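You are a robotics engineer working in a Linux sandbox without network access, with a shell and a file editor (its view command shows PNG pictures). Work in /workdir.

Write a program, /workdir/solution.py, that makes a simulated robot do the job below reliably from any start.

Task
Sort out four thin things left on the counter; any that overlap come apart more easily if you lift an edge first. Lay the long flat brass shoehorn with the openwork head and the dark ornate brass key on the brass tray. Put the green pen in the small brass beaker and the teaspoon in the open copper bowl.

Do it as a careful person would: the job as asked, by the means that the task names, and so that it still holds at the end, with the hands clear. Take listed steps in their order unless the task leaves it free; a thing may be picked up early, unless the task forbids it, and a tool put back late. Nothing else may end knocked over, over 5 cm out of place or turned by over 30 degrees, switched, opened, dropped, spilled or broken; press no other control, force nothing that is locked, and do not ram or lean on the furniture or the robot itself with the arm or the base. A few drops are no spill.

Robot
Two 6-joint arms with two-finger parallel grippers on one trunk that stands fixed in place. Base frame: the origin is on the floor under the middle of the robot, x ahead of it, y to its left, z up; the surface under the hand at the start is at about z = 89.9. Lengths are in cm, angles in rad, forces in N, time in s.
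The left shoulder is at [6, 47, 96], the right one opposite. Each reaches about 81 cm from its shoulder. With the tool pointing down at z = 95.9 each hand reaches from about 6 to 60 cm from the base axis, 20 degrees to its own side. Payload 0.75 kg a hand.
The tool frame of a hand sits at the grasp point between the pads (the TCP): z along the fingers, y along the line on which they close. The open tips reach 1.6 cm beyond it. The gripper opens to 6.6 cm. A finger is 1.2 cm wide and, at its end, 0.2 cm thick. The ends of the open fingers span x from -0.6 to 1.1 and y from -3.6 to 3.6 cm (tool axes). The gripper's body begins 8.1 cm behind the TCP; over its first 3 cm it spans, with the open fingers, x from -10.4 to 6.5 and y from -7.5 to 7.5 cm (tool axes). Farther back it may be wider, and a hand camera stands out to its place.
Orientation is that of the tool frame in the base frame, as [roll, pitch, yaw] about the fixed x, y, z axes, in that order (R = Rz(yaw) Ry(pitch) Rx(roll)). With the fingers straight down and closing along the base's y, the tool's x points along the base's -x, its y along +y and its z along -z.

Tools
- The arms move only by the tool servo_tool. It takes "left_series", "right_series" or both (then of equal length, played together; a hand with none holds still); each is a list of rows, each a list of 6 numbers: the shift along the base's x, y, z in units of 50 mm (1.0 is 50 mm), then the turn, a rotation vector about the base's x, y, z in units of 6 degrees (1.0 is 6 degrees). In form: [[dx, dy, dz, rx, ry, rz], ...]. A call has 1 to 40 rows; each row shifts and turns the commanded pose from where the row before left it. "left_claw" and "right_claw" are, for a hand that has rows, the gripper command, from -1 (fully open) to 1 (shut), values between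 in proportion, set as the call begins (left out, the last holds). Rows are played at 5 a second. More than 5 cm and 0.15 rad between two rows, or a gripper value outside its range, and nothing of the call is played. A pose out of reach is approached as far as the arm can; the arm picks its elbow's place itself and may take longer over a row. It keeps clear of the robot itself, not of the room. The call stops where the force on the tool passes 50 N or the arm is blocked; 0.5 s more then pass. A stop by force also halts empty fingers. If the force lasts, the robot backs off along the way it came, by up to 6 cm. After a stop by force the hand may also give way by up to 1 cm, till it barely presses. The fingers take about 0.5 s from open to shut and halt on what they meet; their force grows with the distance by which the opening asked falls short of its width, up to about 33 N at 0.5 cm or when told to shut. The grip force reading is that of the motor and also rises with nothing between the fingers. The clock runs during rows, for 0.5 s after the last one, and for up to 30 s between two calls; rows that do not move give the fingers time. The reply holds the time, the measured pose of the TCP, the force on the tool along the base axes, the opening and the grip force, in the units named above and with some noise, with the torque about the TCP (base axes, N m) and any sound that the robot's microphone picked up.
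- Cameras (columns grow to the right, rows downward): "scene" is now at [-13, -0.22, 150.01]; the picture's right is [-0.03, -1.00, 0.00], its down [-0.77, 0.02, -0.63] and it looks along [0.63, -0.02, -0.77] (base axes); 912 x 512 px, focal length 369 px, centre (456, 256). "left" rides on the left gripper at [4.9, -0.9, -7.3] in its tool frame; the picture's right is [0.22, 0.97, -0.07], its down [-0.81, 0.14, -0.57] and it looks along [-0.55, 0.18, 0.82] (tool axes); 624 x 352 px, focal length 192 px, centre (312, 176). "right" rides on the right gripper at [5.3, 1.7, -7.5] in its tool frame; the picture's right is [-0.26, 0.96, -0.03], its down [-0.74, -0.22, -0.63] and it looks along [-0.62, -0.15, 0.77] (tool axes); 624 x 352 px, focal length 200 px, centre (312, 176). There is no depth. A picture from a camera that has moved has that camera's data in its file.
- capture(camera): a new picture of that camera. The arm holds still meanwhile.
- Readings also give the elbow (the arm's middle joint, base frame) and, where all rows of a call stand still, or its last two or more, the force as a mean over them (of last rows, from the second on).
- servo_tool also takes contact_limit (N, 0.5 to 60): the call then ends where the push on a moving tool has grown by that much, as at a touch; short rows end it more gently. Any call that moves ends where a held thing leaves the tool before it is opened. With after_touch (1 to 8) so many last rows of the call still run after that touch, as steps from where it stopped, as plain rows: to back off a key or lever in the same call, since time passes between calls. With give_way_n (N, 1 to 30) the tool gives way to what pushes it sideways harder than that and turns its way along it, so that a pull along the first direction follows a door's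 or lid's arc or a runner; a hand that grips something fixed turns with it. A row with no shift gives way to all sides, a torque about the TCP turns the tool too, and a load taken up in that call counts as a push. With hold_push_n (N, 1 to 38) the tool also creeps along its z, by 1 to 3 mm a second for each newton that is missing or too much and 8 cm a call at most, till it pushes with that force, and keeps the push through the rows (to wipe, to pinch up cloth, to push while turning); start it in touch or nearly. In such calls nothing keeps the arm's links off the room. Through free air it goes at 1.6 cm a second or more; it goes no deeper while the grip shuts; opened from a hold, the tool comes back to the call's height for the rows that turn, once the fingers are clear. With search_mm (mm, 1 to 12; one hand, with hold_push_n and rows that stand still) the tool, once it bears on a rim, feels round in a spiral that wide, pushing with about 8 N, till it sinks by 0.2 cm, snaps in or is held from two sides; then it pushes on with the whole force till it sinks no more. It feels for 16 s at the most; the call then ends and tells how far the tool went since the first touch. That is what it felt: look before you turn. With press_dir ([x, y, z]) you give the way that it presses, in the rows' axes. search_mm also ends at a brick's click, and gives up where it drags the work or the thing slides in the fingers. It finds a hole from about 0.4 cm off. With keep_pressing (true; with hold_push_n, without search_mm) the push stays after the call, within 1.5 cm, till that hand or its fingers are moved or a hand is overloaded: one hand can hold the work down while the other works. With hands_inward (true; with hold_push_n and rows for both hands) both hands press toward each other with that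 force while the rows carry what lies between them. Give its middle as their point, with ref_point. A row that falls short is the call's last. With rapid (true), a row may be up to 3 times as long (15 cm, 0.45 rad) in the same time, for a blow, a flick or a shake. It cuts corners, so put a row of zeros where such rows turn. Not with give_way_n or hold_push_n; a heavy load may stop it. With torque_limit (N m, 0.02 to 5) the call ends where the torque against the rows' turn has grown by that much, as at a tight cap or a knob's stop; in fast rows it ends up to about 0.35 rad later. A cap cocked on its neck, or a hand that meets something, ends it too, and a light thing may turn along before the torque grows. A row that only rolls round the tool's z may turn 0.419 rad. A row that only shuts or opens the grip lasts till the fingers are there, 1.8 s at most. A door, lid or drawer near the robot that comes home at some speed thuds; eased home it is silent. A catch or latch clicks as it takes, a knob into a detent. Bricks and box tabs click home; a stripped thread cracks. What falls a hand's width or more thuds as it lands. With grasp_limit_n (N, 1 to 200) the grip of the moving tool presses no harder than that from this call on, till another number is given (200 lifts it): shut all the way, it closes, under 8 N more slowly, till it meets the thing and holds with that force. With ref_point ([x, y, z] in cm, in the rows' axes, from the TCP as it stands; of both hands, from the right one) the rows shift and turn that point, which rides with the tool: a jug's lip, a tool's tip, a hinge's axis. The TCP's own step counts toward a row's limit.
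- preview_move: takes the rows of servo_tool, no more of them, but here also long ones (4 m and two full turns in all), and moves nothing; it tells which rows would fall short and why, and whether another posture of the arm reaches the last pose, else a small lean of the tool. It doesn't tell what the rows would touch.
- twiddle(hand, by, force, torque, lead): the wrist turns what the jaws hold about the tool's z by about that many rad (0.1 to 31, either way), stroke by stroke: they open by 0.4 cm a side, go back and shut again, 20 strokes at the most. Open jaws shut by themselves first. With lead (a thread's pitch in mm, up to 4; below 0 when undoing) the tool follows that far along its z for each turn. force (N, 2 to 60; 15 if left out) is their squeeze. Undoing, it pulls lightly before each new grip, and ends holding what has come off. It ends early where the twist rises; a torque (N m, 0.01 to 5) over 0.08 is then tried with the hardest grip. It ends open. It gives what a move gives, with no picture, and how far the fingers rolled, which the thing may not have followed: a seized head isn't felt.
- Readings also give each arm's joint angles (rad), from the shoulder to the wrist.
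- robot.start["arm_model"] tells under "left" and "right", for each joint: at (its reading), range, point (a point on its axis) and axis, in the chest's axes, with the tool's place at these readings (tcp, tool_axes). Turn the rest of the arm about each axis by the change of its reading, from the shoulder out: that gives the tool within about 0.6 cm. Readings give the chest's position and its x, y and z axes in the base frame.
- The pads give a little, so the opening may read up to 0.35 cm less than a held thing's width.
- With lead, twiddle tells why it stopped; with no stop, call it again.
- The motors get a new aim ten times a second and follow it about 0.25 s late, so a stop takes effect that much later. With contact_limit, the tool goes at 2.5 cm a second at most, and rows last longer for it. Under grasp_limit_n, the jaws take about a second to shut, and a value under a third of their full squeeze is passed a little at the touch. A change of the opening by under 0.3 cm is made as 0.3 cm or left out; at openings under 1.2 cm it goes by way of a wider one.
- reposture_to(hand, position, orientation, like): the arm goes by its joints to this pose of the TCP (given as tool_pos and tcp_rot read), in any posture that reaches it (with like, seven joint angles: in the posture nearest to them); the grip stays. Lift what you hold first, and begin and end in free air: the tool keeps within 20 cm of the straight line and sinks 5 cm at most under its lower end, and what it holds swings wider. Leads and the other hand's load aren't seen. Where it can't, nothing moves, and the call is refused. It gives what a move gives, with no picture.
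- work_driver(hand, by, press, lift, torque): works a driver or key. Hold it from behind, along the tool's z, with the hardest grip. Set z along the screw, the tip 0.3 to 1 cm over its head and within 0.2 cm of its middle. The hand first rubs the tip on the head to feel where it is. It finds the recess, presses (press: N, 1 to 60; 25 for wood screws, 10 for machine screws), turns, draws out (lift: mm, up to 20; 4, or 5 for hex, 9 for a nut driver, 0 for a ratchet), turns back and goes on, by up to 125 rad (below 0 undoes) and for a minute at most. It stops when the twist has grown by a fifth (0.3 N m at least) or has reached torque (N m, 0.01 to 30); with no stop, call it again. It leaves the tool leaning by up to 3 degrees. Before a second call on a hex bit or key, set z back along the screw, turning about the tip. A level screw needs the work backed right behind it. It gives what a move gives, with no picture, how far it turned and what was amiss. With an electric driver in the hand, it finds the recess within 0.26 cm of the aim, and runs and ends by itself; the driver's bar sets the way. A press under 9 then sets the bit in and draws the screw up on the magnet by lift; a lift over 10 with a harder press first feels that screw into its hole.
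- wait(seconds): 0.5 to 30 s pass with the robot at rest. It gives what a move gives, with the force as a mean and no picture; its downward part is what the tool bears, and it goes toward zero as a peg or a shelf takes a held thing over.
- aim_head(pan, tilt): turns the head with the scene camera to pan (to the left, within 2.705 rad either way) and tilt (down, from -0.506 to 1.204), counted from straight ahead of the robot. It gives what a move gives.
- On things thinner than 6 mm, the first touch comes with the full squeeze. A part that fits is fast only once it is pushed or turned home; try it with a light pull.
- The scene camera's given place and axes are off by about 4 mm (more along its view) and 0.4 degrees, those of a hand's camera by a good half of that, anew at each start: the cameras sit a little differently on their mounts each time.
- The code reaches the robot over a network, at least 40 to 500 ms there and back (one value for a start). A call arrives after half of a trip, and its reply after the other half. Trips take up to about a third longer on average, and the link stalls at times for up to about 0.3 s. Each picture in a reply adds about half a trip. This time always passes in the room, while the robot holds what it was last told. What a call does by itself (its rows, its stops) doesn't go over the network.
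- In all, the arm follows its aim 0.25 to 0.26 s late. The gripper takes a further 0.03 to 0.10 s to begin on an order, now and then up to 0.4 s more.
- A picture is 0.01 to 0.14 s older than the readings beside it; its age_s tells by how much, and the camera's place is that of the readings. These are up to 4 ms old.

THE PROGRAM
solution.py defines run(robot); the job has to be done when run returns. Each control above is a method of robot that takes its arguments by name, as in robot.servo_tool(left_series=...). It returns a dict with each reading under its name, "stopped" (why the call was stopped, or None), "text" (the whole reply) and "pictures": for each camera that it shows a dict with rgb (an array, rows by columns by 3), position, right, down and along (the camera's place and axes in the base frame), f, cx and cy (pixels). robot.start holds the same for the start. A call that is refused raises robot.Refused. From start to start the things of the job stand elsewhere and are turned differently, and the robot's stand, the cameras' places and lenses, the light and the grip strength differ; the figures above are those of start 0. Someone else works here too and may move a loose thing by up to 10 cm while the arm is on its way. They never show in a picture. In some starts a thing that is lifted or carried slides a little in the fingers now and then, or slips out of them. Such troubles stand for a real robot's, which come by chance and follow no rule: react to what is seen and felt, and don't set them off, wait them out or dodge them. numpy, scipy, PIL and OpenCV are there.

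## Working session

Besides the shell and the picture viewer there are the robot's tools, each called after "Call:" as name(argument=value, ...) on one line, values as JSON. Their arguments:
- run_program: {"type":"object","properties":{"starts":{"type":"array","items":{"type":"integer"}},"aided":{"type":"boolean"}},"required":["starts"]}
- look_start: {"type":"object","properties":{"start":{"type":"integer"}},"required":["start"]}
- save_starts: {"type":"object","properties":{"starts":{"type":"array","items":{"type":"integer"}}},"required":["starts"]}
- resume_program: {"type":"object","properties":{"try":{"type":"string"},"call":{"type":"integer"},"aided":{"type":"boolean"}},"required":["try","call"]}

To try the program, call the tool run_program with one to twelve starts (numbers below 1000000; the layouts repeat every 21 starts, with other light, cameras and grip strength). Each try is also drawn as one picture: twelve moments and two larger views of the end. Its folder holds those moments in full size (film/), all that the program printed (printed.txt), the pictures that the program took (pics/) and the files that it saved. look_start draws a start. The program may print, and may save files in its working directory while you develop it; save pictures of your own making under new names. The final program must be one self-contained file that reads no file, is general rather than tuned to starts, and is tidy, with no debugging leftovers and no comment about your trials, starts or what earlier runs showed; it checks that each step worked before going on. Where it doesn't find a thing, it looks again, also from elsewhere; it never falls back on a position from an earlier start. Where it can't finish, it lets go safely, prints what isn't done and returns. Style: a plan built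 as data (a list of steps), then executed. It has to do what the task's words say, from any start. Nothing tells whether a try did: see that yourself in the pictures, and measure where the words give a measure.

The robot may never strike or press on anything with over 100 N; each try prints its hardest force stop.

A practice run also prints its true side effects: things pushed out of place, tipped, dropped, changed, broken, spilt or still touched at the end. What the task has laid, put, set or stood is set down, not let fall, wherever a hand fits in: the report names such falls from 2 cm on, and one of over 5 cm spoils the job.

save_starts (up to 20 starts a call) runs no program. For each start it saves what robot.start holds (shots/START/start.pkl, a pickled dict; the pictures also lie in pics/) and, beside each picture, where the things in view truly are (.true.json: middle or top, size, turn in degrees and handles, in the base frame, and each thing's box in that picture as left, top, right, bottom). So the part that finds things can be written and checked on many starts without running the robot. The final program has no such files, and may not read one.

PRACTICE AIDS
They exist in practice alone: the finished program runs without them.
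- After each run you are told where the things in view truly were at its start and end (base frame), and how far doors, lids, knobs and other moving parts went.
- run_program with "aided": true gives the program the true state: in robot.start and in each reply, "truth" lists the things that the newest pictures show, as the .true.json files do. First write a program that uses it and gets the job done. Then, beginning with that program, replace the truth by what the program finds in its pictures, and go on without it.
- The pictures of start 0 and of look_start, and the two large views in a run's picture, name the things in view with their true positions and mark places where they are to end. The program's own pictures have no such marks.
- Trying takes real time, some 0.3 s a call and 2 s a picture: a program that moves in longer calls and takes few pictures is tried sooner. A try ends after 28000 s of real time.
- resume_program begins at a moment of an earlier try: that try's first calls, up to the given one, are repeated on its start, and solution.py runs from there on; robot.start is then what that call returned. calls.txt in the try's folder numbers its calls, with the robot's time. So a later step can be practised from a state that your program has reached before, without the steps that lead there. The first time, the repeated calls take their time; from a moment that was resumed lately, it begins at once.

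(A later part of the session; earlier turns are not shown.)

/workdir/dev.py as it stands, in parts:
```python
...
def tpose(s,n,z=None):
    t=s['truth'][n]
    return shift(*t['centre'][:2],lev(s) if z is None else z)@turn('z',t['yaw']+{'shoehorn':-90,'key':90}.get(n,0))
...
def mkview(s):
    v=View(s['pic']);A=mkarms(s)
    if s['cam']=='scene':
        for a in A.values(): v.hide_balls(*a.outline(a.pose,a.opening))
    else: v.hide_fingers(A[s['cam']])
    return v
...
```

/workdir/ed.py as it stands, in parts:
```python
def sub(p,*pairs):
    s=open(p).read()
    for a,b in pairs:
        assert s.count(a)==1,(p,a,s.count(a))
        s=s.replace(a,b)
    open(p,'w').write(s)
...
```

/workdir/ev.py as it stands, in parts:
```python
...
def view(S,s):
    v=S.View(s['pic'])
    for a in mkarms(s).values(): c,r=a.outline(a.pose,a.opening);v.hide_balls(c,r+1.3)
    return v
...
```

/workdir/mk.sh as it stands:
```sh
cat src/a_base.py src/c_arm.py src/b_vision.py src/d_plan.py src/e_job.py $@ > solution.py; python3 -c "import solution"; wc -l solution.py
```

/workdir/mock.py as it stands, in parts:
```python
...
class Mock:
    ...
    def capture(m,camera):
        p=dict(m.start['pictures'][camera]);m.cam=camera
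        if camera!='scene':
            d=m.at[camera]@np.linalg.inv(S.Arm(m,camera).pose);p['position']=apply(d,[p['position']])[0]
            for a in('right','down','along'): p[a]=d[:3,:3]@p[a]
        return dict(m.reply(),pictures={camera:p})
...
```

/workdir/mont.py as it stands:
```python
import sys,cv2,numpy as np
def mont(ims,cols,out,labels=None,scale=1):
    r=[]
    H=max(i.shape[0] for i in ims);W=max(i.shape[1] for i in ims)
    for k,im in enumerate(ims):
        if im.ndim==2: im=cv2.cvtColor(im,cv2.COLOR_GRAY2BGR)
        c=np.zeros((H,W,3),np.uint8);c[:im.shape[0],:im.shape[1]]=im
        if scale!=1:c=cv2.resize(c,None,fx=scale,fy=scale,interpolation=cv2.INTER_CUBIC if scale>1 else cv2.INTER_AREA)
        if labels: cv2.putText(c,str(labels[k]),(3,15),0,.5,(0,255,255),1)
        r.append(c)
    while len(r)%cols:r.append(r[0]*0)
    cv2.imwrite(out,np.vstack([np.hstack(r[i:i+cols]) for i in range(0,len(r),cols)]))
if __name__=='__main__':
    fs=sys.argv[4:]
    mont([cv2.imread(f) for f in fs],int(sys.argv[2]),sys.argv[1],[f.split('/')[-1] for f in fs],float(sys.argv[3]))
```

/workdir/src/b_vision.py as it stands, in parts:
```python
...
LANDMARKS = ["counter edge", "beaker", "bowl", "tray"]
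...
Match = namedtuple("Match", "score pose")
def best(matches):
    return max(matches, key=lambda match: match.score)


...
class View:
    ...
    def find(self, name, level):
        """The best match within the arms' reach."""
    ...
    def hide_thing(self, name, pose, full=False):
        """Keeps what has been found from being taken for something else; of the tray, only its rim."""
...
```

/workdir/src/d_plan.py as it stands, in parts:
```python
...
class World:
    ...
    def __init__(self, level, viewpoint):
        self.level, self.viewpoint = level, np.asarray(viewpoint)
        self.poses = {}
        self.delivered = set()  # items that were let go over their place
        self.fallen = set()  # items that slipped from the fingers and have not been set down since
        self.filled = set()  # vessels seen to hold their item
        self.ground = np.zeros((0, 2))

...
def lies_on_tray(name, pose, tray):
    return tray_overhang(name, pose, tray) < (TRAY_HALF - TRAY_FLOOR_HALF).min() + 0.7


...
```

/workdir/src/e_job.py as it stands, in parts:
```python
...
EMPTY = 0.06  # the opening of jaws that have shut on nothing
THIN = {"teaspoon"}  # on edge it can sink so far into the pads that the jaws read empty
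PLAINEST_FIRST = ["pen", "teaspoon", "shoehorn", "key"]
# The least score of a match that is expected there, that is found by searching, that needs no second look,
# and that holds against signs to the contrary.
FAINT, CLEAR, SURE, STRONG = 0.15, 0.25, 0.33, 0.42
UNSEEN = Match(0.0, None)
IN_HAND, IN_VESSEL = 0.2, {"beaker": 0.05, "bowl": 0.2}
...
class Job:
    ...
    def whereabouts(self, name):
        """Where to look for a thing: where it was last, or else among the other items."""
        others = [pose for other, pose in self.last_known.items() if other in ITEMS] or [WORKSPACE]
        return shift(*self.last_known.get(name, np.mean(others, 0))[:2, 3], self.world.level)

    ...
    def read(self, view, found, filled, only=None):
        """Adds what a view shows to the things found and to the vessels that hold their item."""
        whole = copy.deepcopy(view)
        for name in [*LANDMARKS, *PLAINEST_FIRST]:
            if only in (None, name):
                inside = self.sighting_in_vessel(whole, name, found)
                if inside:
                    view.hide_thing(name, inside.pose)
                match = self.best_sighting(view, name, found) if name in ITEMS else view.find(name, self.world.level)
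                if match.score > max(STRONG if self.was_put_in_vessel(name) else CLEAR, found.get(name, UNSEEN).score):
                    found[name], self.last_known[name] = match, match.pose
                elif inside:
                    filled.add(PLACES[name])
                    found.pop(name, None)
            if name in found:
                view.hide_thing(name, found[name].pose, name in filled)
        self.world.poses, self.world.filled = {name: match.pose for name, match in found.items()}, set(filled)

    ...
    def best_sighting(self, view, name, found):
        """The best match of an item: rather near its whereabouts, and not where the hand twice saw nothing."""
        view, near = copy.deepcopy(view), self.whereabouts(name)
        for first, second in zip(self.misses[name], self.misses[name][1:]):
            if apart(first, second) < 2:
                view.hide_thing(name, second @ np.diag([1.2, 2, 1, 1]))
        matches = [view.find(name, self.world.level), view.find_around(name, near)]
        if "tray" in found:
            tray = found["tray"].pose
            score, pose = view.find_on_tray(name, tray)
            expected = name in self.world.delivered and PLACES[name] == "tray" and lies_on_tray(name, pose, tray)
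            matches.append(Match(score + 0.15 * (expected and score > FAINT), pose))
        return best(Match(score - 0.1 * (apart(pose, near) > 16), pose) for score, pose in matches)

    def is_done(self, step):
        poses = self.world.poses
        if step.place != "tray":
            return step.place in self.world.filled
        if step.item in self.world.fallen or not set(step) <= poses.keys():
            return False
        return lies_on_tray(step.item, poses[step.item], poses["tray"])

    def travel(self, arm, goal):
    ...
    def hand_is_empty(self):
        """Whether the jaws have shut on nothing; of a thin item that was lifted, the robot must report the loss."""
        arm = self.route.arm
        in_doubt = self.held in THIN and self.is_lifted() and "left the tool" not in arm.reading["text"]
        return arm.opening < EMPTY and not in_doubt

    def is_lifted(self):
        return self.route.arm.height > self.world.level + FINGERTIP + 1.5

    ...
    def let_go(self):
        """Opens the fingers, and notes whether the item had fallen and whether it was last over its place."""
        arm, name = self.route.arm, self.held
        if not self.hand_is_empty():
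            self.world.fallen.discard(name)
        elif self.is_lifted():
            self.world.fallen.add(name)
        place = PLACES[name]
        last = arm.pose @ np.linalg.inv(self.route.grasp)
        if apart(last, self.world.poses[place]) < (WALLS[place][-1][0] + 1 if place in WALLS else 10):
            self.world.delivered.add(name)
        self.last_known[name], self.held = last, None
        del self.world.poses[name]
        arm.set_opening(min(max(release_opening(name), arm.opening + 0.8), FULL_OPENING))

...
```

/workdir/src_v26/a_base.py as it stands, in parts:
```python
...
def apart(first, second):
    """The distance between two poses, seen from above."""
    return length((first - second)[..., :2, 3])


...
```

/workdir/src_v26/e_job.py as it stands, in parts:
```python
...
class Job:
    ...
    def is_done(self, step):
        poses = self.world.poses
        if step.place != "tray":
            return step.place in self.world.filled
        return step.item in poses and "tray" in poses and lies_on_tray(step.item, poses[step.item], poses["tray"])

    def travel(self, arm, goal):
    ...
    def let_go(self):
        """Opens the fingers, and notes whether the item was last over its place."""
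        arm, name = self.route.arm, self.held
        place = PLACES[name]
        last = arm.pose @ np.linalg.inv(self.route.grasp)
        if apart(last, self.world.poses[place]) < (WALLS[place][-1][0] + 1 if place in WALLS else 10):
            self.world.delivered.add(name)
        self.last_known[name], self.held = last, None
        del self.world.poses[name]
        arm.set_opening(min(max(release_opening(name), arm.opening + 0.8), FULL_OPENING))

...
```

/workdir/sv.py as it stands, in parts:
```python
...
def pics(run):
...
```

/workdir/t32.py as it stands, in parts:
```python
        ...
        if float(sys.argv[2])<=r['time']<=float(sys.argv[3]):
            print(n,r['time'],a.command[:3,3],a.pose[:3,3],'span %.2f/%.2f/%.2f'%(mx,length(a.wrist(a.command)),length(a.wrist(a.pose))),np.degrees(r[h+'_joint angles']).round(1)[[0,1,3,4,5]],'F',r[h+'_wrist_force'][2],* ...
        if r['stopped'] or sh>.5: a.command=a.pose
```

```bash
cd /workdir && for s in 239 242; do python rep.py 27.$s | sed -e 's/ co\.[0-9]* be\.[0-9]* bo\.[0-9]*//' -e 's/pe\.[^ ]* te\.[^ ]* //' -e 's/lev [-0-9.]* \[[^]]*\]//' | cut -c1-230; done
```

```text
== 27.239
 #4 t6  tr.70 sh.66A.66T.15 ke.64A.19T.13  
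 #21 t40  tr.70 sh.66A.67T.18 ke.64A.65T.12  
   shoehorn r>tray c3.0 g1.7 l16 c-1 s-1| 0.66 0.55 0.41 0.35 0.33 e[0.1 0.2 0.1] w0.72 off[-0.6 -0.1] !!!bring t83 test drop 
 #51 t94  tr.59 sh.51A.43T.36 ke.67A.68T.13  
   shoehorn r>tray c31.3 g1.7 l35 c7 s-1| 0.40 0.57 0.48 0.44 0.39 e[0. 0. 0.] w0.72 off[-0.9 -0.4] m0.54/0.6 m0.35/1.2 down dz0.1 sag-0.2 w0.72 err[-0.3  0.1  0.2] tray moved [0.5 0. ]
 #94 t160  tr.58 sh.49A.38T.41 ke.67A.68T.12  
   key r>tray c2.5 g-0.5 l-1 c2 s-1| 0.68 0.74 0.50 0.49 0.46 e[ 0.1  0.  -0. ] w0.97 off[-0.9 -0.2] !!!bring t199 test drop 
 #126 t209  tr.58 sh.50A.36T.40 ke.28A.20T.19  
   key r>tray c32.9 g-0.5 l7 c14 s+1| 0.30 0.42 0.38 0.34 0.27 e[-0.3 -0.5  1.2] !!!check_hold t245 it is not between the fingers !!!take t245 it is not between the fingers 
 #154 t256  tr.58 sh.50A.45T.41 ke.28A.29T.28  
   key r>tray c34.1 g-0.5 l-7 c-21 s-1| 0.32 0.31 0.31 0.28 0.27 0.42 0.33 0.32 e[0.  0.1 0.1] !!!check_hold t307 it is not between the fingers !!!take t307 it is not between the fingers 
 #199 t319  tr.55 sh.50A.43T.41 ke.46A.47T.46  
   key r>tray c35.0 g-0.5 l7 c21 s+1| 0.58 0.66 0.59 0.63 0.56 e[ 0.  -0.1  0.2] !!!check_hold t352 it is not between the fingers !!!take t352 it is not between the fingers 
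 #225 t366  tr.51 sh.50A.43T.36 ke.52A.55T.51  
   key r>tray c36.2 g-0.5 l-7 c-21 s-1| 0.57 0.55 0.39 0.36 0.32 e[-0.1  0.   0.2] !!!check_hold t398 it is not between the fingers !!!take t398 it is not between the fingers 
 #251 t409  tr.49 sh.50A.36T.24 ke.37A.38T.38   BAD shoehorn [ 2.05 72.03]
   shoehorn l>counter c45.4 g1.7 l-13 c21 s-1| 0.44 0.24 !!!take t423 it is not where it was seen 
 #259 t434  tr.48 sh.50A.51T.27 ke.38A.39T.38   BAD shoehorn [ 1.29 74.3 ]
   shoehorn l>counter c40.5 g1.7 l-6 c18 s+1| 0.47 0.25 !!!take t448 it is not where it was seen 
 #267 t459  tr.48 sh.50A.50T.25 ke.37A.40T.38   BAD shoehorn [ 2.85 65.36]
   shoehorn l>counter c45.1 g1.7 l13 c-22 s-1| 0.46 0.18 !!!take t473 it is not where it was seen 
 #275 t484  tr.48 sh.51A.52T.25 ke.38A.39T.38   BAD shoehorn [ 2.82 65.53]
   shoehorn l>counter c45.4 g1.7 l13 c-22 s-1| 0.49 0.16 !!!take t498 it is not where it was seen  
 #289 t529  tr.49 sh.32A.37T.24 ke.30A.30T.30 sh.34A.37T.48  
   key r>tray c36.2 g-0.5 l35 c7 s+1| 0.36 0.43 0.33 0.30 0.26 e[-0.1 -0.1  0.1] w0.14 off[-0.4  0.1] m0.36/0.6 m0.20/0.1 down dz1.1 sag-1.3 w0.18 err[ 4.6 -0.3 -0.2] 
 #333 t590  tr.49 sh.34A.36T.38 ke.43A.45T.44  
== 27.242
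 #4 t10  tr.70 sh.64A.65T.14 ke.66A.16T.13  
 #21 t45  tr.70 sh.64A.64T.14 ke.64A.65T.13  
   shoehorn r>tray c2.6 g1.7 l-22 c-0 s+1| 0.65 0.62 0.46 0.43 0.39 e[ 0.1  0.1 -0. ] w0.70 off[ 0.7 -0.2] !!!bring t90 test drop 
 #54 t102  tr.61 sh.54A.42T.47 ke.62A.62T.14  
   shoehorn r>tray c4.5 g1.7 l28 c0 s-1| 0.49 0.51 0.44 0.39 0.33 e[0.5 0.2 0.2] w0.75 off[ 1.5 -0.1] m0.54/0.8 m0.37/1.0 down dz0.0 sag1.9 w0.75 err[-0.1  0.7  0.2] tray moved [ 0.7 -0.4]
 #92 t164  tr.59 sh.52A.35T.46 ke.62A.62T.13  
   key r>tray c3.5 g-0.5 l-7 c1 s-1| 0.61 0.73 0.47 0.48 0.40 e[0.1 0.1 0.1] w0.84 off[ 0.9 -0.2] !!!bring t207 test drop 
 #123 t219  tr.51 sh.52A.36T.47 ke.50A.50T.50  
   key r>tray c34.8 g-0.5 l7 c21 s+1| 0.59 0.51 0.51 0.56 0.55 e[-0.1  0.1  0. ] !!!check_hold t255 it is not between the fingers !!!take t255 it is not between the fingers 
 #150 t268  tr.58 sh.50A.32T.43 ke.48A.47T.48  
   key r>tray c37.0 g-0.5 l-6 c-28 s-1| 0.54 0.48 0.34 0.35 0.27 e[ 0.4 -0.2  0. ] !!!check_hold t305 it is not between the fingers !!!take t305 it is not between the fingers tray moved [ 0.2 -0.3]
 #180 t320  tr.52 sh.51A.33T.41 ke.51A.54T.51  
   key r>tray c38.4 g-0.5 l-20 c-21 s-1| 0.64 0.42 0.34 0.26 0.25 0.26 0.27 0.21 0.38 0.27 !!!take t379 the fingers did not get round it 
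 #225 t388  tr.55 sh.50A.36T.41 ke.52A.52T.52  
   key r>tray c38.5 g-0.5 l20 c21 s+1| 0.63 0.45 0.47 0.52 0.52 e[-0.   0.1  0.1] !!!check_hold t425 it is not between the fingers !!!take t425 it is not between the fingers 
 #254 t438  tr.54 sh.50A.34T.31 ke.42A.42T.42  
   key r>tray c37.2 g-0.5 l35 c7 s+1| 0.45 0.37 0.28 0.31 0.34 e[-0.2  0.   0. ] !!!check_hold t476 it is not between the fingers !!!take t476 it is not between the fingers tray moved [-0.8  0.1]
 #282 t490  tr.49 sh.50A.33T.28 ke.32A.35T.32  
   key r>tray c35.1 g-0.5 l-35 c0 s-1| 0.48 0.33 !!!take t506 a pose was out of reach 
 #291 t516  tr.47 sh.50A.37T.29 ke.28A.29T.28  
   key r>tray c36.4 g-0.5 l-35 c0 s-1| 0.53 0.32 0.25 0.27 0.18 0.15 !!!take t549 it is not where it was seen 
 #318 t560  tr.49 sh.51A.34T.20 ke.49A.50T.49   BAD shoehorn [ 3.81 65.09]
   shoehorn l>counter c44.6 g1.7 l-20 c21 s+1| 0.49 0.31 0.21 0.22 0.20 0.22 0.17 !!!take t603 the force on the tool passed its l 
 #343 t614  tr.48 sh.44A.48T.24 ke.49A.49T.49   BAD shoehorn [ 3.52 71.09]
   shoehorn l>counter c46.8 g1.7 l-8 c19 s+1| 0.46 0.30 0.17 0.20 0.16 0.19 0.12 !!!take t651 it is not where it was seen 
 #365 t663  tr.49 sh.45A.47T.20 ke.52A.53T.52   BAD shoehorn [ 3.41 71.8 ]
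   shoehorn l>counter c44.8 g1.7 l-19 c-22 s+1| 0.47 0.20 !!!take t677 it is not where it was seen 
 #373 t690  tr.48 sh.41A.50T.23 ke.50A.51T.50   BAD shoehorn [ 3.54 71.88]
   shoehorn l>counter c45.8 g1.7 l-1 c22 s-1| 0.40 0.22 !!!take t704 it is not where it was seen   
 #393 t751  tr.48 sh.28A.41T.22 ke.51A.52T.51 sh.18A.17T.00 sh.25A.61T.14   BAD shoehorn [20.85 69.25]
 #394 t751  tr.49 sh.27A.57T.20 ke.49A.50T.49   BAD shoehorn [28.12 72.56]
 #395 t751  tr.48 sh.27A.55T.23 ke.45A.47T.45   BAD shoehorn [28.16 72.66]
   key r>tray c33.4 g-0.5 l-35 c0 s-1| 0.47 0.41 0.27 !!!take t780 it lies out of reach for this grasp 
 #406 t791  tr.48 sh.30A.56T.23 ke.46A.47T.46   BAD shoehorn [28.17 72.56]
```

```bash
cd /workdir && for s in 232 236 238 240; do python rep.py 27.$s | grep -v '^ #' | sed -e 's/off\[[^]]*\]//' -e 's/ m0\.[0-9./]*//g' | cut -c1-190; done
```

```text
== 27.232
   shoehorn r>tray c2.8 g1.7 l15 c0 s-1| 0.70 0.56 0.43 0.41 0.37 e[-0.   0.   0.4] w0.72  !!!bring t96 test drop 
   shoehorn r>tray c5.1 g1.7 l28 c0 s-1| 0.52 0.53 0.43 0.40 0.39 e[0.5 0.4 0.5] w0.70  !!!bring t156 the held thing left the tool; the tray moved [0.5 0.4]
   shoehorn r>tray c36.5 g1.7 l32 c21 s-1| 0.47 0.67 0.61 0.50 0.45 e[-0.2 -0.1  0.1] w0.26  down dz1.0 sag-2.4 w0.24 err[-0.2  0.3  1.2] tray moved [0.4 0.1]
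   key r>tray c2.9 g-0.5 l-1 c1 s-1| 0.65 0.71 0.52 0.49 0.43 e[ 0.  -0.1  0.1] w0.98  !!!bring t293 test drop !!!park t300 a pose was out of reach 
   key r>tray c33.5 g-0.5 l7 c21 s+1| 0.46 0.46 0.54 0.51 0.52 e[-0.2  0.3  0.1] !!!check_hold t353 it is not between the fingers !!!take t353 it is not between the fingers 
   key r>tray c37.5 g-0.5 l-6 c-28 s-1| 0.45 0.26 0.17 0.17 0.22 0.19 0.20 0.21 e[-0.1 -0.3  0.2] w0.19  down dz0.1 sag-0.9 w0.19 err[-0.8  0.4  1.5] tray moved [ 0.2 -1. ]
== 27.236
   shoehorn r>tray c2.9 g1.7 l20 c1 s-1| 0.59 0.63 0.39 0.40 0.35 e[0.1 0.4 0. ] !!!take t85 the held thing left the tool; the 
   shoehorn r>tray c2.9 g1.7 l21 c2 s-1| 0.62 0.61 0.44 0.40 0.37 e[0.2 0.2 0.1] w0.76  !!!bring t141 the held thing left the tool; the 
   shoehorn r>tray c2.9 g1.7 l-20 c-4 s+1| 0.52 0.55 0.37 0.32 0.25 e[-0.2 -0.1  0.1] w0.76  down dz-0.2 sag2.2 w0.76 err[ 1.1 -0.5  0.3] 
   key r>tray c3.1 g-0.5 l-0 c4 s-1| 0.62 0.73 0.49 0.44 0.41 e[-0.1  0.1  0.2] w0.90  !!!bring t253 test drop 
   key r>tray c33.6 g-0.5 l-0 c21 s+1| 0.27 0.64 0.55 0.56 0.54 e[ 0.1 -0.1  0.2] w0.18  down dz0.1 sag-1.1 w0.18 err[-0.5  0.2  1.2] 
== 27.238
   shoehorn r>tray c3.4 g1.7 l-29 c0 s+1| 0.73 0.72 0.60 0.53 0.51 e[0.3 0.  0.3] !!!take t96 the held thing left the tool; the 
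   shoehorn r>tray c3.5 g1.7 l-28 c-3 s+1| 0.72 0.72 0.47 0.49 0.51 e[0.1 0.  0.4] !!!take t146 the held thing left the tool; the 
   shoehorn r>tray c3.7 g1.7 l-28 c0 s+1| 0.73 0.72 0.51 0.49 0.49 e[0.3 0.1 0.3] !!!take t200 the held thing left the tool; the 
   shoehorn r>tray c4.0 g1.7 l-23 c0 s+1| 0.72 0.72 0.47 0.50 0.50 e[ 0.4  0.1 -0. ] w0.66  !!!bring t262 test drop 
   shoehorn r>tray c36.4 g1.7 l-40 c-14 s+1| 0.31 0.48 0.38 0.35 0.25 0.44 0.35 0.29 0.33 0.33 0.36 e[0.6 1.  1.1] w0.63  down dz0.1 sag-1.2 w0.59 err[-1.1  1.1  0.5] bowl moved [0.  0.4] tr
   key r>tray c4.9 g-0.5 l8 c-2 s+1| 0.68 0.72 0.00 !!!take t414 it is not where it was seen 
   key r>tray c4.7 g-0.5 l8 c-1 s+1| 0.66 0.71 0.61 0.57 0.55 e[-0.   0.   0.2] w0.92  !!!bring t486 test drop 
   key r>tray c33.1 g-0.5 l35 c0 s+1| 0.54 0.56 0.61 0.53 0.53 e[-0.2  0.1 -0. ] w0.92  down dz0.1 sag0.8 w0.91 err[ 0.   0.2 -0.4] tray moved [-0.7  0.3]
== 27.240
   shoehorn r>tray c4.1 g1.7 l-29 c1 s+1| 0.71 0.67 0.41 0.43 0.42 e[0.  0.1 0.2] w0.69  !!!bring t101 test drop 
   shoehorn r>tray c4.0 g1.7 l-28 c-8 s+1| 0.59 0.57 0.46 0.41 0.39 e[ 0.1 -0.3  0.5] w0.66  down dz-0.1 sag1.2 w0.66 err[-0.3  0.1  0.1] tray moved [-1.3  0.9]
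   key r>tray c6.8 g-0.5 l-15 c1 s-1| 0.43 0.72 0.50 0.42 0.37 e[0.3 0.  0.1] w0.90  !!!bring t233 test drop   
   key r>tray c33.3 g-0.5 l7 c14 s-1| 0.30 0.26 0.20 0.27 0.31 0.50 0.48 0.47 e[ 0.  -0.1  0.1] !!!check_hold t341 it is not between the fingers !!!take t341 it is not between the fingers tr
   key r>tray c33.6 g-0.5 l-31 c-4 s+1| 0.51 0.62 0.48 0.52 0.48 e[ 0. -0. -0.] w0.63  down dz-0.2 sag-0.1 w0.63 err[ 0.7 -0.8 -0.6] 
```

```bash
cd /workdir && python - <<'E'
from ed import *
sub('src/d_plan.py',
('''        self.fallen = set()  # items that slipped from the fingers and have not been set down since
''',''))
sub('src/e_job.py',
('''        if step.item in self.world.fallen or not set(step) <= poses.keys():
            return False
        return lies_on_tray(step.item, poses[step.item], poses["tray"])
''','''        return step.item in poses and "tray" in poses and lies_on_tray(step.item, poses[step.item], poses["tray"])
'''),
('''        """Opens the fingers, and notes whether the item had fallen and whether it was last over its place."""
        arm, name = self.route.arm, self.held
        if not self.hand_is_empty():
            self.world.fallen.discard(name)
        elif self.is_lifted():
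            self.world.fallen.add(name)
''','''        """Opens the fingers, and notes whether the item was last over its place."""
        arm, name = self.route.arm, self.held
'''),
('''THIN = {"teaspoon"}  # on edge it can sink so far into the pads that the jaws read empty''',
 '''FLAT = {"shoehorn", "key", "teaspoon"}  # on edge these can sink so far into the pads that the jaws read empty'''),
('of a thin item that was lifted','of a flat item that was lifted'),
('self.held in THIN','self.held in FLAT'),
('''        return best(Match(score - 0.1 * (apart(pose, near) > 16), pose) for score, pose in matches)
''','''        return best(Match(score - 0.1 * (apart(pose, near) > 16) - 0.2 * (apart(pose, near) > 42), pose)
                    for score, pose in matches)
'''))
E
cat > src/z_resume.py <<'E'


# ================= development only: makes up what a resumed start lacks
_run2=run
def run(robot):
    s=robot.start
    print('start keys',[k for k in ('arm_model','chest position') if k in s],list(s['pictures']))
    for c in('left','right','scene'):
        if c not in s['pictures']: s['pictures'][c]=robot.capture(camera=c)['pictures'][c]
    s.setdefault('arm_model',{h:{'point':[0,[6.01,y,0.02]]} for h,y in(('left',47),('right',-47))})
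    _run2(robot)
E
python - <<'E'
import pickle
d=pickle.load(open('/workdir/shots/8/start.pkl','rb'));print(d['chest position'],[d['arm_model'][h]['point'][1] for h in('left','right')])
E
sh mk.sh src/z_spy.py src/z_resume.py; (timeout 500 python mock.py 1,move | tail -7) & (timeout 500 python mock.py 6,slip | tail -8); wait; timeout 400 python t15.py 1 v
```

```text
[-0.02, 0.01, 96.01] [[6.0, 47.0, 0.0], [6.0, -47.0, 0.0]]
1216 solution.py
The pen: it is not between the fingers
  [slip pen]
The pen: it is not between the fingers
Done: shoehorn to the tray
Done: key to the tray
Done: pen to the beaker
Done: teaspoon to the bowl
  calls 187 inside {'pen': 'beaker', 'teaspoon': 'bowl'} [0.4, 0.0] 5s
The key: no hand can reach it and take it there
The key: no hand can reach it and take it there
Done: shoehorn to the tray
Not done: key to the tray
Done: pen to the beaker
Done: teaspoon to the bowl
  calls 336 inside {'pen': 'beaker', 'teaspoon': 'bowl'} [1.2, 20.5] 8s
 0 | r>tr 0.8 g+2 l -0 c +0 s+1 t 0 | r>tr 0.2 g-0 l -0 c +0 s-1 t 0 | l>be 2.8 g+3 l-14 c +0 s+1 t85 | r>bo 3.6 g+0 l -7 c -7 s+1 t48
 1 | r>tr 2.9 g+2 l+14 c +0 s-1 t 0 | r>tr 2.7 g-0 l -0 c +0 s-1 t10 | l>be 1.8 g-3 l +7 c +0 s+1 t85 | r>bo 11.2 g+0 l -7 c-14 s+1 t60
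 2 | r>tr 2.7 g+2 l-21 c +0 s+1 t 0 | r>tr 3.8 g-0 l -7 c +0 s-1 t10 | l>be 1.7 g-3 l +7 c +0 s+1 t85 | l>bo 5.1 g+0 l+14 c-14 s+1 t48
 3 | r>tr 1.2 g+2 l-14 c +0 s+1 t 0 | r>tr 1.9 g-0 l -0 c +0 s-1 t10 | l>be 1.5 g-3 l +7 c +0 s+1 t85 | r>bo 6.7 g+0 l-14 c-14 s+1 t48
 4 | r>tr 1.2 g+2 l-14 c +0 s+1 t 0 | r>tr 1.6 g-0 l -0 c +0 s-1 t10 | l>be 5.3 g+3 l -7 c -7 s-1 t85 | r>bo 5.4 g+0 l -7 c-14 s+1 t54
 5 | r>tr 2.8 g+2 l+21 c +0 s-1 t 0 | r>tr 2.8 g-0 l -0 c +0 s-1 t10 | l>be 1.8 g-3 l +7 c +0 s+1 t85 | r>bo 6.7 g+0 l-14 c-14 s+1 t48
 6 | r>tr 2.2 g+2 l-21 c +0 s+1 t 0 | r>tr 2.8 g-0 l -7 c +0 s-1 t10 | l>be 1.6 g-3 l +7 c +0 s+1 t85 | r>bo 10.2 g+0 l -7 c-21 s+1 t54
 7 | r>tr 3.4 g+2 l-28 c +0 s+1 t 0 | r>tr 4.5 g-0 l -7 c +0 s-1 t10 | l>be 1.7 g-3 l +7 c +0 s+1 t85 | l>bo 5.8 g-2 l+21 c -7 s+1 t48
 8 | r>tr 2.6 g+2 l +7 c +0 s-1 t 0 | r>tr 1.2 g-0 l -0 c +0 s-1 t 0 | l>be 3.7 g+3 l-14 c +7 s+1 t85 | r>bo 2.1 g+0 l +7 c +7 s-1 t42
 9 | r>tr 4.1 g+2 l-28 c +0 s+1 t 0 | r>tr 5.4 g-0 l +7 c +0 s+1 t10 | l>be 1.9 g-3 l+14 c +0 s+1 t85 | l>bo 3.4 g+0 l +7 c-14 s+1 t42
10 | r>tr 0.5 g+2 l -7 c +0 s+1 t 0 | r>tr 1.1 g-0 l -0 c +0 s-1 t10 | l>be 1.5 g-3 l +7 c +0 s+1 t85 | l>bo 4.6 g-2 l+14 c -7 s+1 t48
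11 | r>tr 3.0 g+2 l+21 c +0 s-1 t 0 | r>tr 3.2 g-0 l -0 c +0 s-1 t10 | l>be 1.8 g-3 l +7 c +0 s+1 t85 | r>bo 8.6 g+0 l-14 c-14 s+1 t48
12 | r>tr 0.8 g+2 l -0 c +0 s+1 t 0 | r>tr 0.2 g-0 l -0 c +0 s-1 t 0 | l>be 1.7 g-3 l-14 c +0 s-1 t85 | r>bo 6.1 g+0 l -7 c-14 s+1 t54
13 | r>tr 1.4 g+2 l-14 c +0 s+1 t 0 | r>tr 2.3 g-0 l -0 c +0 s-1 t10 | l>be 1.7 g-3 l -0 c +0 s+1 t85 | l>bo 4.3 g-2 l+21 c -7 s+1 t42
14 | r>tr 1.1 g+2 l-14 c +0 s+1 t 0 | r>tr 1.5 g-0 l -0 c +0 s-1 t10 | l>be 1.5 g-3 l +7 c +0 s+1 t85 | r>bo 6.9 g+0 l -7 c-14 s+1 t54
15 | r>tr 0.4 g+2 l -7 c +0 s+1 t 0 | r>tr 0.9 g-0 l -0 c +0 s-1 t10 | l>be 1.8 g-3 l +7 c +0 s+1 t85 | r>bo 4.5 g+0 l -7 c -7 s+1 t48
16 | r>tr 2.2 g+2 l-21 c +0 s+1 t 0 | r>tr 2.7 g-0 l -7 c +0 s-1 t10 | l>be 1.8 g-3 l-14 c +0 s-1 t85 | l>bo 14.1 g+0 l-18 c+28 s-1 t60
17 | r>tr 0.9 g+2 l -0 c +0 s+1 t 0 | r>tr 0.2 g-0 l -0 c +0 s-1 t 0 | l>be 1.9 g-3 l+14 c +0 s+1 t85 | r>bo 2.5 g+0 l +7 c +7 s-1 t42
18 | r>tr 1.7 g+2 l+14 c +0 s-1 t 0 | r>tr 1.7 g-0 l -0 c +0 s-1 t10 | l>be 1.6 g-3 l -0 c +0 s+1 t85 | r>bo 3.1 g+0 l -7 c -7 s+1 t48
19 | r>tr 3.3 g+2 l+14 c +0 s-1 t 0 | r>tr 3.0 g-0 l -0 c +0 s-1 t10 | l>be 3.2 g+3 l +7 c -7 s-1 t85 | r>bo 4.4 g+0 l -7 c-14 s+1 t48
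('shoehorn', 'shoehorn') 20 fail 0 detour 1 []
('shoehorn', 'tray') 20 fail 0 detour 0 []
('key', 'key') 20 fail 0 detour 0 []
('pen', 'pen') 20 fail 0 detour 0 []
('pen', 'beaker') 20 fail 0 detour 0 []
('teaspoon', 'teaspoon') 20 fail 0 detour 0 []
('teaspoon', 'bowl') 20 fail 0 detour 3 []
```

Call:
resume_program(try="026_start218", call=49, aided=true)

```text
start 218: the program ran to its end; ended at 603 s after 218 calls; force stops 0; side effects: brass shoehorn was dropped, not set down; brass shoehorn was let fall 11 cm into its place; picture: runs/028_start218/film.png
truly, at the start (base frame, cm): brass big key middle [48.7, -27.6, 90.7], turned -83.0 degrees; tarnished brass tray middle [67.5, -27.5, 91.2], turned -83.0 degrees; teaspoon middle [53.9, -13.5, 91.1], turned -83.0 degrees; copper weighing bowl middle [60.2, -4.5, 92.9], turned -86.0 degrees; brass shoehorn middle [47.8, -15.3, 90.7], turned -3.0 degrees; pen middle [33.5, -6.0, 90.9], turned 84.0 degrees; brass beaker middle [66.3, 6.1, 94.2], turned 121.0 degrees; gift card middle [31.9, 71.1, 90.5], turned -3.0 degrees; coin middle [51.4, 59.7, 90.5], turned -83.0 degrees; coin middle [55.3, 60.7, 90.5], turned -83.0 degrees
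truly, at the end (base frame, cm): brass big key middle [68.7, -32.9, 91.0], turned -122.0 degrees; tarnished brass tray middle [67.5, -27.5, 91.2], turned -83.0 degrees; teaspoon middle [60.4, -3.0, 94.0], turned -121.0 degrees; copper weighing bowl middle [59.5, -4.8, 92.9], turned -85.0 degrees; brass shoehorn middle [69.5, -20.0, 91.8], turned -171.0 degrees; pen middle [66.0, 3.9, 97.6], turned -110.0 degrees; brass beaker middle [66.3, 6.1, 94.2], turned 121.0 degrees; gift card middle [31.9, 71.1, 90.5], turned -3.0 degrees; coin middle [51.4, 59.7, 90.5], turned -83.0 degrees; card reader enter key middle [53.7, 64.9, 92.9], slid to -0.0 (shut 0.0, open 0.2); coin middle [55.3, 60.7, 90.5], turned -83.0 degrees; card reader cancel key middle [52.9, 68.1, 92.9], slid to -0.0 (shut 0.0, open 0.2); card reader five key middle [56.4, 67.3, 93.5], slid to -0.0 (shut 0.0, open 0.2)
truly, parts that move: right stock cupboard door turns from 0 (shut) to 108 (open) degrees: 0 at the start, 0 to 0 on the way, 0 at the end; counter kettle bail turns from 0 (shut) to 70 (open) degrees: 0 at the start, 0 to 0 on the way, 0 at the end; left hot plate heat dial turns from 210 (shut) to 0 (open) degrees: 210 at the start, 210 to 210 on the way, 210 at the end; card reader enter key slides from 0 (shut) to 2 (open) mm: -0 at the start, -0 to -0 on the way, -0 at the end; shop scale tare button slides from 0 (shut) to 2 (open) mm: -0 at the start, -0 to -0 on the way, -0 at the end; spray bottle trigger turns from 0 (shut) to 20 (open) degrees: -0 at the start, -0 to -0 on the way, -0 at the end; card reader five key slides from 0 (shut) to 2 (open) mm: -0 at the start, -0 to -0 on the way, -0 at the end; till cash key slides from 0 (shut) to 2 (open) mm: -0 at the start, -0 to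 -0 on the way, -0 at the end
start keys ['arm_model', 'chest position'] []
The shoehorn: it is not where it was seen
The shoehorn: it is not where it was seen
The shoehorn: it is not where it was seen
The shoehorn: it is not where it was seen
The shoehorn: it is not where it was seen
The shoehorn: no hand can reach it and take it there
The shoehorn: no hand can reach it and take it there
The shoehorn: no hand can reach it and take it there
Not done: shoehorn to the tray
Done: key to the tray
Done: pen to the beaker
Done: teaspoon to the bowl
```

```bash
cd /workdir && python rep.py 28.218 | sed -e 's/ co\.[0-9]* be\.[0-9]* bo\.[0-9]*//' -e 's/pe\.[^ ]* te\.[^ ]* //' -e 's/lev [-0-9.]* \[[^]]*\]//' | cut -c1-170 | head -16; grep -n "slip" mock.py | cut -c1-220; python mock.py 6,slip | head -30 | uniq -c
```

```text
== 28.218
 #4 t114  tr.42 sh.54A.38T.36 ke.35A.15T.32   BAD shoehorn [-18.99  -1.77]
 #21 t151  tr.42 sh.60A.44T.38 ke.34A.34T.30   BAD shoehorn [-15.85  -7.14]
   shoehorn r>tray c6.0 g1.7 l-13 c-1 s-1| 0.47 0.09 !!!take t164 it is not where it was seen 
 #29 t175  tr.42 sh.59A.44T.38 ke.35A.35T.30   BAD shoehorn [-15.66  -6.98]
   shoehorn r>tray c5.9 g1.7 l-16 c1 s-1| 0.45 0.09 !!!take t188 it is not where it was seen   
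 #49 t237  tr.42 sh.59A.27T.39 ke.69A.70T.32 sh.34A.37T.00 sh.14A.45T.03   BAD shoehorn [ 4.79 69.54]
   shoehorn l>counter c45.5 g1.7 l-6 c34 s-1| 0.42 0.01 !!!take t246 it is not where it was seen 
 #57 t259  tr.43 sh.60A.60T.34 ke.68A.69T.29   BAD shoehorn [ 0.66 64.5 ]
   shoehorn l>counter c46.4 g1.7 l-14 c20 s-1| 0.48 0.24 !!!take t273 it is not where it was seen 
 #65 t286  tr.42 sh.60A.60T.35 ke.69A.69T.30   BAD shoehorn [ 0.52 65.01]
   shoehorn l>counter c45.9 g1.7 l-13 c21 s-1| 0.45 0.23 !!!take t301 it is not where it was seen 
 #73 t314  tr.41 sh.28A.43T.36 ke.69A.69T.29   BAD shoehorn [ 5.64 63.93]
 #86 t361  tr.43 sh.25A.41T.37 ke.69A.69T.31 sh.14A.18T.00 sh.20A.55T.07   BAD shoehorn [16.58 53.12]
 #87 t361  tr.42 sh.29A.60T.35 ke.69A.69T.32   BAD shoehorn [26.38 64.  ]
 #88 t361  tr.43 sh.30A.60T.35 ke.68A.69T.29   BAD shoehorn [25.1  73.73]
1:"""logic smoke test: ideal arms, truth for vision.  mock.py START [slip] [move] [blind] [stop]"""
42:            if 'slip' in m.flags and m.rng.random()<.08: print('  [slip %s]'%m.held[0]);m.drop();m.w[h]=0
      1 == start 6 ['slip']
      1   [slip key]
      1   [slip pen]
      1 The pen: it is not between the fingers
      1   [slip pen]
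      1 The pen: it is not between the fingers
      1 Done: shoehorn to the tray
      1 Done: key to the tray
      1 Done: pen to the beaker
      1 Done: teaspoon to the bowl
      1   calls 187 inside {'pen': 'beaker', 'teaspoon': 'bowl'} [0.4, 0.0] 5s
```

```bash
cd /workdir && cat sv.py; python sv.py 28.218 21 57
```

```text
"""draw the matches that follow given calls"""
from dev import *
import sys
def pics(run):
    L=loadlog(run);n=-1;out={};cur=None;T={}
    for name,k,r in L:
        if name=='note':
            if cur and (k[0]=='=' or k=='sight'): cur['m'].append((k,r))
            if 'level' in r: st=r
            continue
        n+=1
        if name=='start': start=r;st=None
        if 'time' in r:q=r
        for t in r.get('truth',[]):
            if t['name'] in NAMES: T[NAMES[t['name']]]=t
        if name=='capture':
            p=r['pictures'][k['camera']];p['rgb']=cv2.imdecode(p['rgb'],1);cur=out[n]=dict(pic=p,cam=k['camera'],reading=q,start=start,m=[],truth=dict(T),state=st,n=n,run=run)
    return out
if __name__=='__main__':
    ims=[];ls=[]
    for a in sys.argv[1:]:
        if '.' in a: P=pics(a);run=a;continue
        s=P[max(n for n in P if n<=int(a))];v=View(s['pic']);k=2 if s["cam"]=="scene" else 1
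        im=cv2.resize(bright(s['pic']),None,fx=k,fy=k,interpolation=cv2.INTER_CUBIC)
        for kk,r in s['m']:
            if r['score']>.2 or s['cam']!='scene': draw(im,v,r['name'],r['pose'],k,(255,255,0) if kk=='=find' else (255,0,255))
        ims.append(im[125*2:301*2,310*2:622*2] if s['cam']=='scene' else im);ls.append('%s #%d'%(run,s['n']))
    mont(ims,3,'tmp/z.png',ls)
```

View /workdir/tmp/z.png

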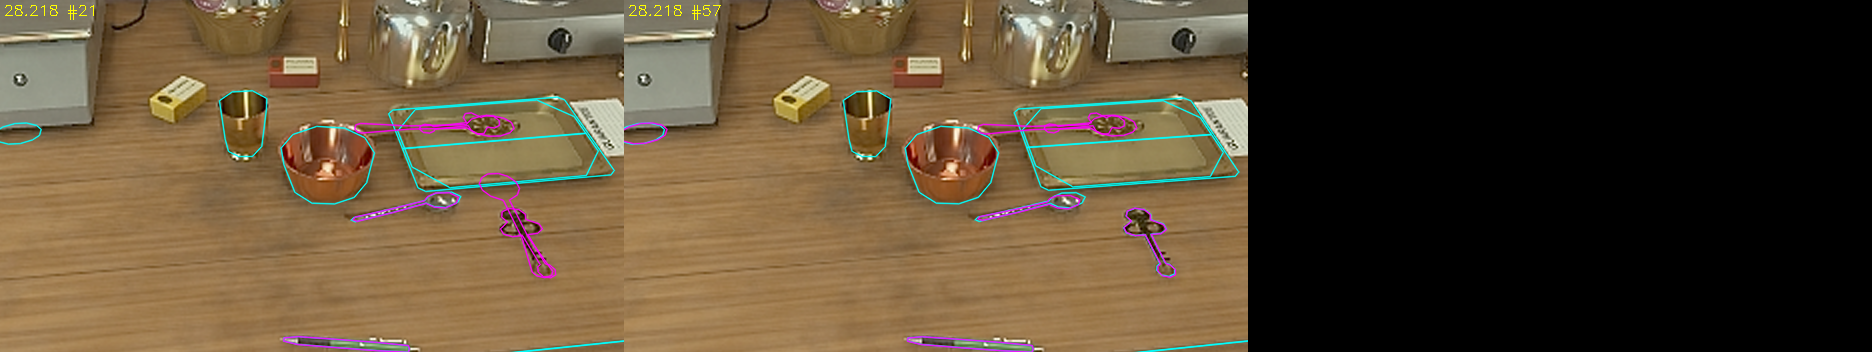

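```bash
cd /workdir && cat t26.py; cat > t39.py <<'E'
"""key score on the real key against the best one elsewhere, shoehorn unmasked"""
from dev import *
from sv import pics
import sys
out=[]
for run in sys.argv[1:]:
    P=pics(run)
    S=[s for s in P.values() if s['cam']=='scene' and any(r['name']=='key' and k=='=find' for k,r in s['m'])]
    line=run
    for s in S[1:4]:
        v=mkview(s);m={r['name']:r for k,r in s['m'] if k=='=find'}
        for n in LANDMARKS: v.hide_thing(n,m[n]['pose'])
        z=s['state']['level'];t=tpose(s,'key');a=v.find('key',z)
        if apart(a.pose,t)<3:
            v.hide_thing('key',a.pose@np.diag([1.2,1.5,1,1]));b=v.find('key',z)
            line+=' %.2f/%.2f'%(a.score,b.score)
        else: line+=' --/%.2f'%a.score
    print(line,flush=True)
E
(timeout 550 python t39.py 25.{190,191,195,74,75,76,77,78,79,80,81,82} > tmp/a.txt &  timeout 550 python t39.py 24.{189,192,193,194,196,197,198,199,205} 23.{22,43,58} > tmp/b.txt; wait); paste tmp/a.txt tmp/b.txt
```

```text
"""the whole reading of cached survey pictures and start shots"""
import ev,glob,sys,os,types,time
from dev import *
from multiprocessing import Pool
S=types.ModuleType('S');exec(''.join(open(f'src/{f}.py').read() for f in('a_base','c_arm','b_vision','d_plan','e_job')),S.__dict__)
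def one(c):
    out=[];j=None
    for s in [startshot(c)] if isinstance(c,int) else pickle.load(open(c,'rb')):
        if not j: r=R_();r.start=s['start'];j=S.Job(r)
        j.world.level=s['state']['level'] if 'state' in s else 90
        ins={n for n,p in PLAN if (apart(tpose(s,n),tpose(s,p))<4 if p in WALLS else tray_overhang(n,tpose(s,n),tpose(s,p))<4.5)} if 'state' in s else set()
        for n in ins-j.world.delivered: j.last_known[n]=tpose(s,n)
        j.world.delivered=ins;found={};filled=set();v=ev.view(S,s);vis={n:np.isfinite(v.sample(apply(tpose(s,n),item_balls(n)[:,:3])[None])).all() for n in ITEMS if n in s['truth']}
        j.read(v,found,filled)
        for n,p in PLAN:
            if not vis.get(n): continue
            tag='%s#%s'%(s['run'],s.get('n',''))
            if p in WALLS and n in ins: out.append((n+' in',tag,float(p in filled),p in filled))
            else: m=found.get(n);out.append((n+' on'*(n in ins),tag,m.score if m else 0,bool(m) and length(((m.pose-tpose(s,n))@[5,0,0,1])[:2])<3))
    return out
C=sorted(glob.glob('tmp/set/%s*.pkl'%sys.argv[1])) if sys.argv[1]!='shots' else sorted(map(int,os.listdir('shots')))
t=time.time()
with Pool(2) as P: R=sum(P.map(one,C,1),[])
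for k in sorted({r[0] for r in R}):
    q=sorted([r for r in R if r[0]==k],key=lambda r:r[2]);print(k,len(q),'low',*['%s:%.2f'%r[1:3] for r in q if r[3]][:3],'WRONG',*['%s:%.2f'%r[1:3] for r in q if not r[3]][:8])
print('%.0fs'%(time.time()-t))
25.190 0.64/0.31 0.65/0.32 0.64/0.31	24.189 0.64/0.33 0.69/0.30 0.54/0.31
25.191 0.67/0.34 0.69/0.35 0.49/0.36	24.192 0.69/0.24 0.67/0.21 0.57/0.22
25.195 0.60/0.25 0.61/0.27 0.59/0.25	24.193 0.64/0.33 0.64/0.34 0.38/0.34
25.74 0.64/0.30 0.58/0.32 0.40/0.27	24.194 0.66/0.36 0.67/0.33 --/0.33
25.75 0.68/0.32 0.69/0.29 0.52/0.30	24.196 0.68/0.29 0.67/0.29 0.31/0.28
25.76 0.66/0.30 0.69/0.32 --/0.33	24.197 0.66/0.35 0.69/0.28 0.55/0.30
25.77 0.60/0.29 0.63/0.29 0.38/0.29	24.198 0.67/0.23 0.69/0.23 0.68/0.22
25.78 0.68/0.34 0.69/0.32 0.44/0.32	24.199 0.63/0.27 0.64/0.29 0.60/0.30
25.79 0.67/0.30 0.68/0.40 0.49/0.37	24.205 0.68/0.28 0.66/0.33 0.70/0.31
25.80 0.65/0.36 0.68/0.32 0.55/0.33	23.22 0.65/0.28 0.65/0.30 0.64/0.30
25.81 0.65/0.26 0.67/0.27 0.45/0.27	23.43 0.66/0.23 0.68/0.30 0.39/0.29
25.82 0.64/0.28 0.66/0.21 0.50/0.24	23.58 0.63/0.29 0.66/0.36 0.65/0.29
```

```bash
cd /workdir && python - <<'E'
from ed import *
sub('src/e_job.py',
('''        return best(Match(score - 0.1 * (apart(pose, near) > 16) - 0.2 * (apart(pose, near) > 42), pose)
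''','''        return best(Match(score - 0.1 * (apart(pose, near) > 16) - 0.3 * (apart(pose, near) > 45), pose)
'''),
('''                view.hide_thing(name, second @ np.diag([1.2, 2, 1, 1]))
''','''                view.hide_thing(name, second @ np.diag([1.2, 2, 1, 1]))
        if name in LOOKALIKES:
            score, pose = view.find(LOOKALIKES[name], self.world.level)
            if score > UNMISTAKABLE:
                view.hide_thing(LOOKALIKES[name], pose)
'''),
('''                    found[name], self.last_known[name] = match, match.pose
''','''                    found[name] = match
                    self.last_known.setdefault(name, match.pose)
'''),
('''"""Where to look for a thing: where it was last, or else among the other items."""''',
 '''"""Where to look for a thing: where it was let go or first seen, or else among the other items."""'''),
('''# The least score of a match that is expected there, that is found by searching, that needs no second look,
# and that holds against signs to the contrary.
FAINT, CLEAR, SURE, STRONG = 0.15, 0.25, 0.33, 0.42
''','''LOOKALIKES = {"shoehorn": "key"}
# The least score of a match that is expected there, that is found by searching, that needs no second look,
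# that holds against signs to the contrary, and that can't be part of another thing.
FAINT, CLEAR, SURE, STRONG, UNMISTAKABLE = 0.15, 0.25, 0.33, 0.42, 0.52
'''))
E
sh mk.sh src/z_spy.py src/z_resume.py; (timeout 500 python mock.py 3,blind | tail -5) & (timeout 500 python mock.py 6,slip | tail -5); wait
```

```text
1222 solution.py
Done: shoehorn to the tray
Done: key to the tray
Done: pen to the beaker
Done: teaspoon to the bowl
  calls 173 inside {'pen': 'beaker', 'teaspoon': 'bowl'} [0.4, 0.0] 3s
Done: shoehorn to the tray
Done: key to the tray
Done: pen to the beaker
Done: teaspoon to the bowl
  calls 187 inside {'pen': 'beaker', 'teaspoon': 'bowl'} [0.4, 0.0] 5s
```

Call:
resume_program(try="026_start218", call=49, aided=true)

```text
start 218: the program ran to its end; ended at 668 s after 277 calls; force stops 0; side effects: none; picture: runs/029_start218/film.png
truly, at the start (base frame, cm): brass big key middle [48.7, -27.6, 90.7], turned -83.0 degrees; tarnished brass tray middle [67.5, -27.5, 91.2], turned -83.0 degrees; teaspoon middle [53.9, -13.5, 91.1], turned -83.0 degrees; copper weighing bowl middle [60.2, -4.5, 92.9], turned -86.0 degrees; brass shoehorn middle [47.8, -15.3, 90.7], turned -3.0 degrees; pen middle [33.5, -6.0, 90.9], turned 84.0 degrees; brass beaker middle [66.3, 6.1, 94.2], turned 121.0 degrees; gift card middle [31.9, 71.1, 90.5], turned -3.0 degrees; coin middle [51.4, 59.7, 90.5], turned -83.0 degrees; coin middle [55.3, 60.7, 90.5], turned -83.0 degrees
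truly, at the end (base frame, cm): brass big key middle [62.6, -23.5, 91.0], turned -15.0 degrees; tarnished brass tray middle [65.9, -26.5, 91.2], turned -90.0 degrees; teaspoon middle [61.0, -2.8, 94.0], turned -122.0 degrees; copper weighing bowl middle [60.0, -4.5, 92.9], turned -86.0 degrees; brass shoehorn middle [65.1, -27.1, 91.6], turned 153.0 degrees; pen middle [65.9, 3.9, 97.6], turned -115.0 degrees; brass beaker middle [66.3, 6.1, 94.2], turned 121.0 degrees; gift card middle [31.9, 71.1, 90.5], turned -3.0 degrees; coin middle [51.4, 59.7, 90.5], turned -83.0 degrees; card reader enter key middle [53.7, 64.9, 92.9], slid to -0.0 (shut 0.0, open 0.2); coin middle [55.3, 60.7, 90.5], turned -83.0 degrees; card reader cancel key middle [52.9, 68.1, 92.9], slid to -0.0 (shut 0.0, open 0.2); card reader five key middle [56.4, 67.3, 93.5], slid to -0.0 (shut 0.0, open 0.2)
truly, parts that move: card reader enter key slides from 0 (shut) to 2 (open) mm: -0 at the start, -0 to -0 on the way, -0 at the end; counter kettle bail turns from 0 (shut) to 70 (open) degrees: 0 at the start, 0 to 0 on the way, 0 at the end; right stock cupboard door turns from 0 (shut) to 108 (open) degrees: 0 at the start, 0 to 0 on the way, 0 at the end; card reader cancel key slides from 0 (shut) to 2 (open) mm: -0 at the start, -0 to -0 on the way, -0 at the end; card reader five key slides from 0 (shut) to 2 (open) mm: -0 at the start, -0 to -0 on the way, -0 at the end; left hot plate heat dial turns from 210 (shut) to 0 (open) degrees: 210 at the start, 210 to 210 on the way, 210 at the end; counter clamp spindle slides from 0 (shut) to 16 (open) mm: -0 at the start, -0 to -0 on the way, -0 at the end; counter pressure cooker yoke turns from 0 (shut) to 70 (open) degrees: 0 at the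 start, 0 to 0 on the way, 0 at the end
start keys ['arm_model', 'chest position'] []
The shoehorn: it is not where it was seen
The shoehorn: it is not where it was seen
Taking the hands clear: stopped in row 5 (right hand): the held thing left the tool; the commanded pose is now the measured one
Done: shoehorn to the tray
Done: key to the tray
Done: pen to the beaker
Done: teaspoon to the bowl
```

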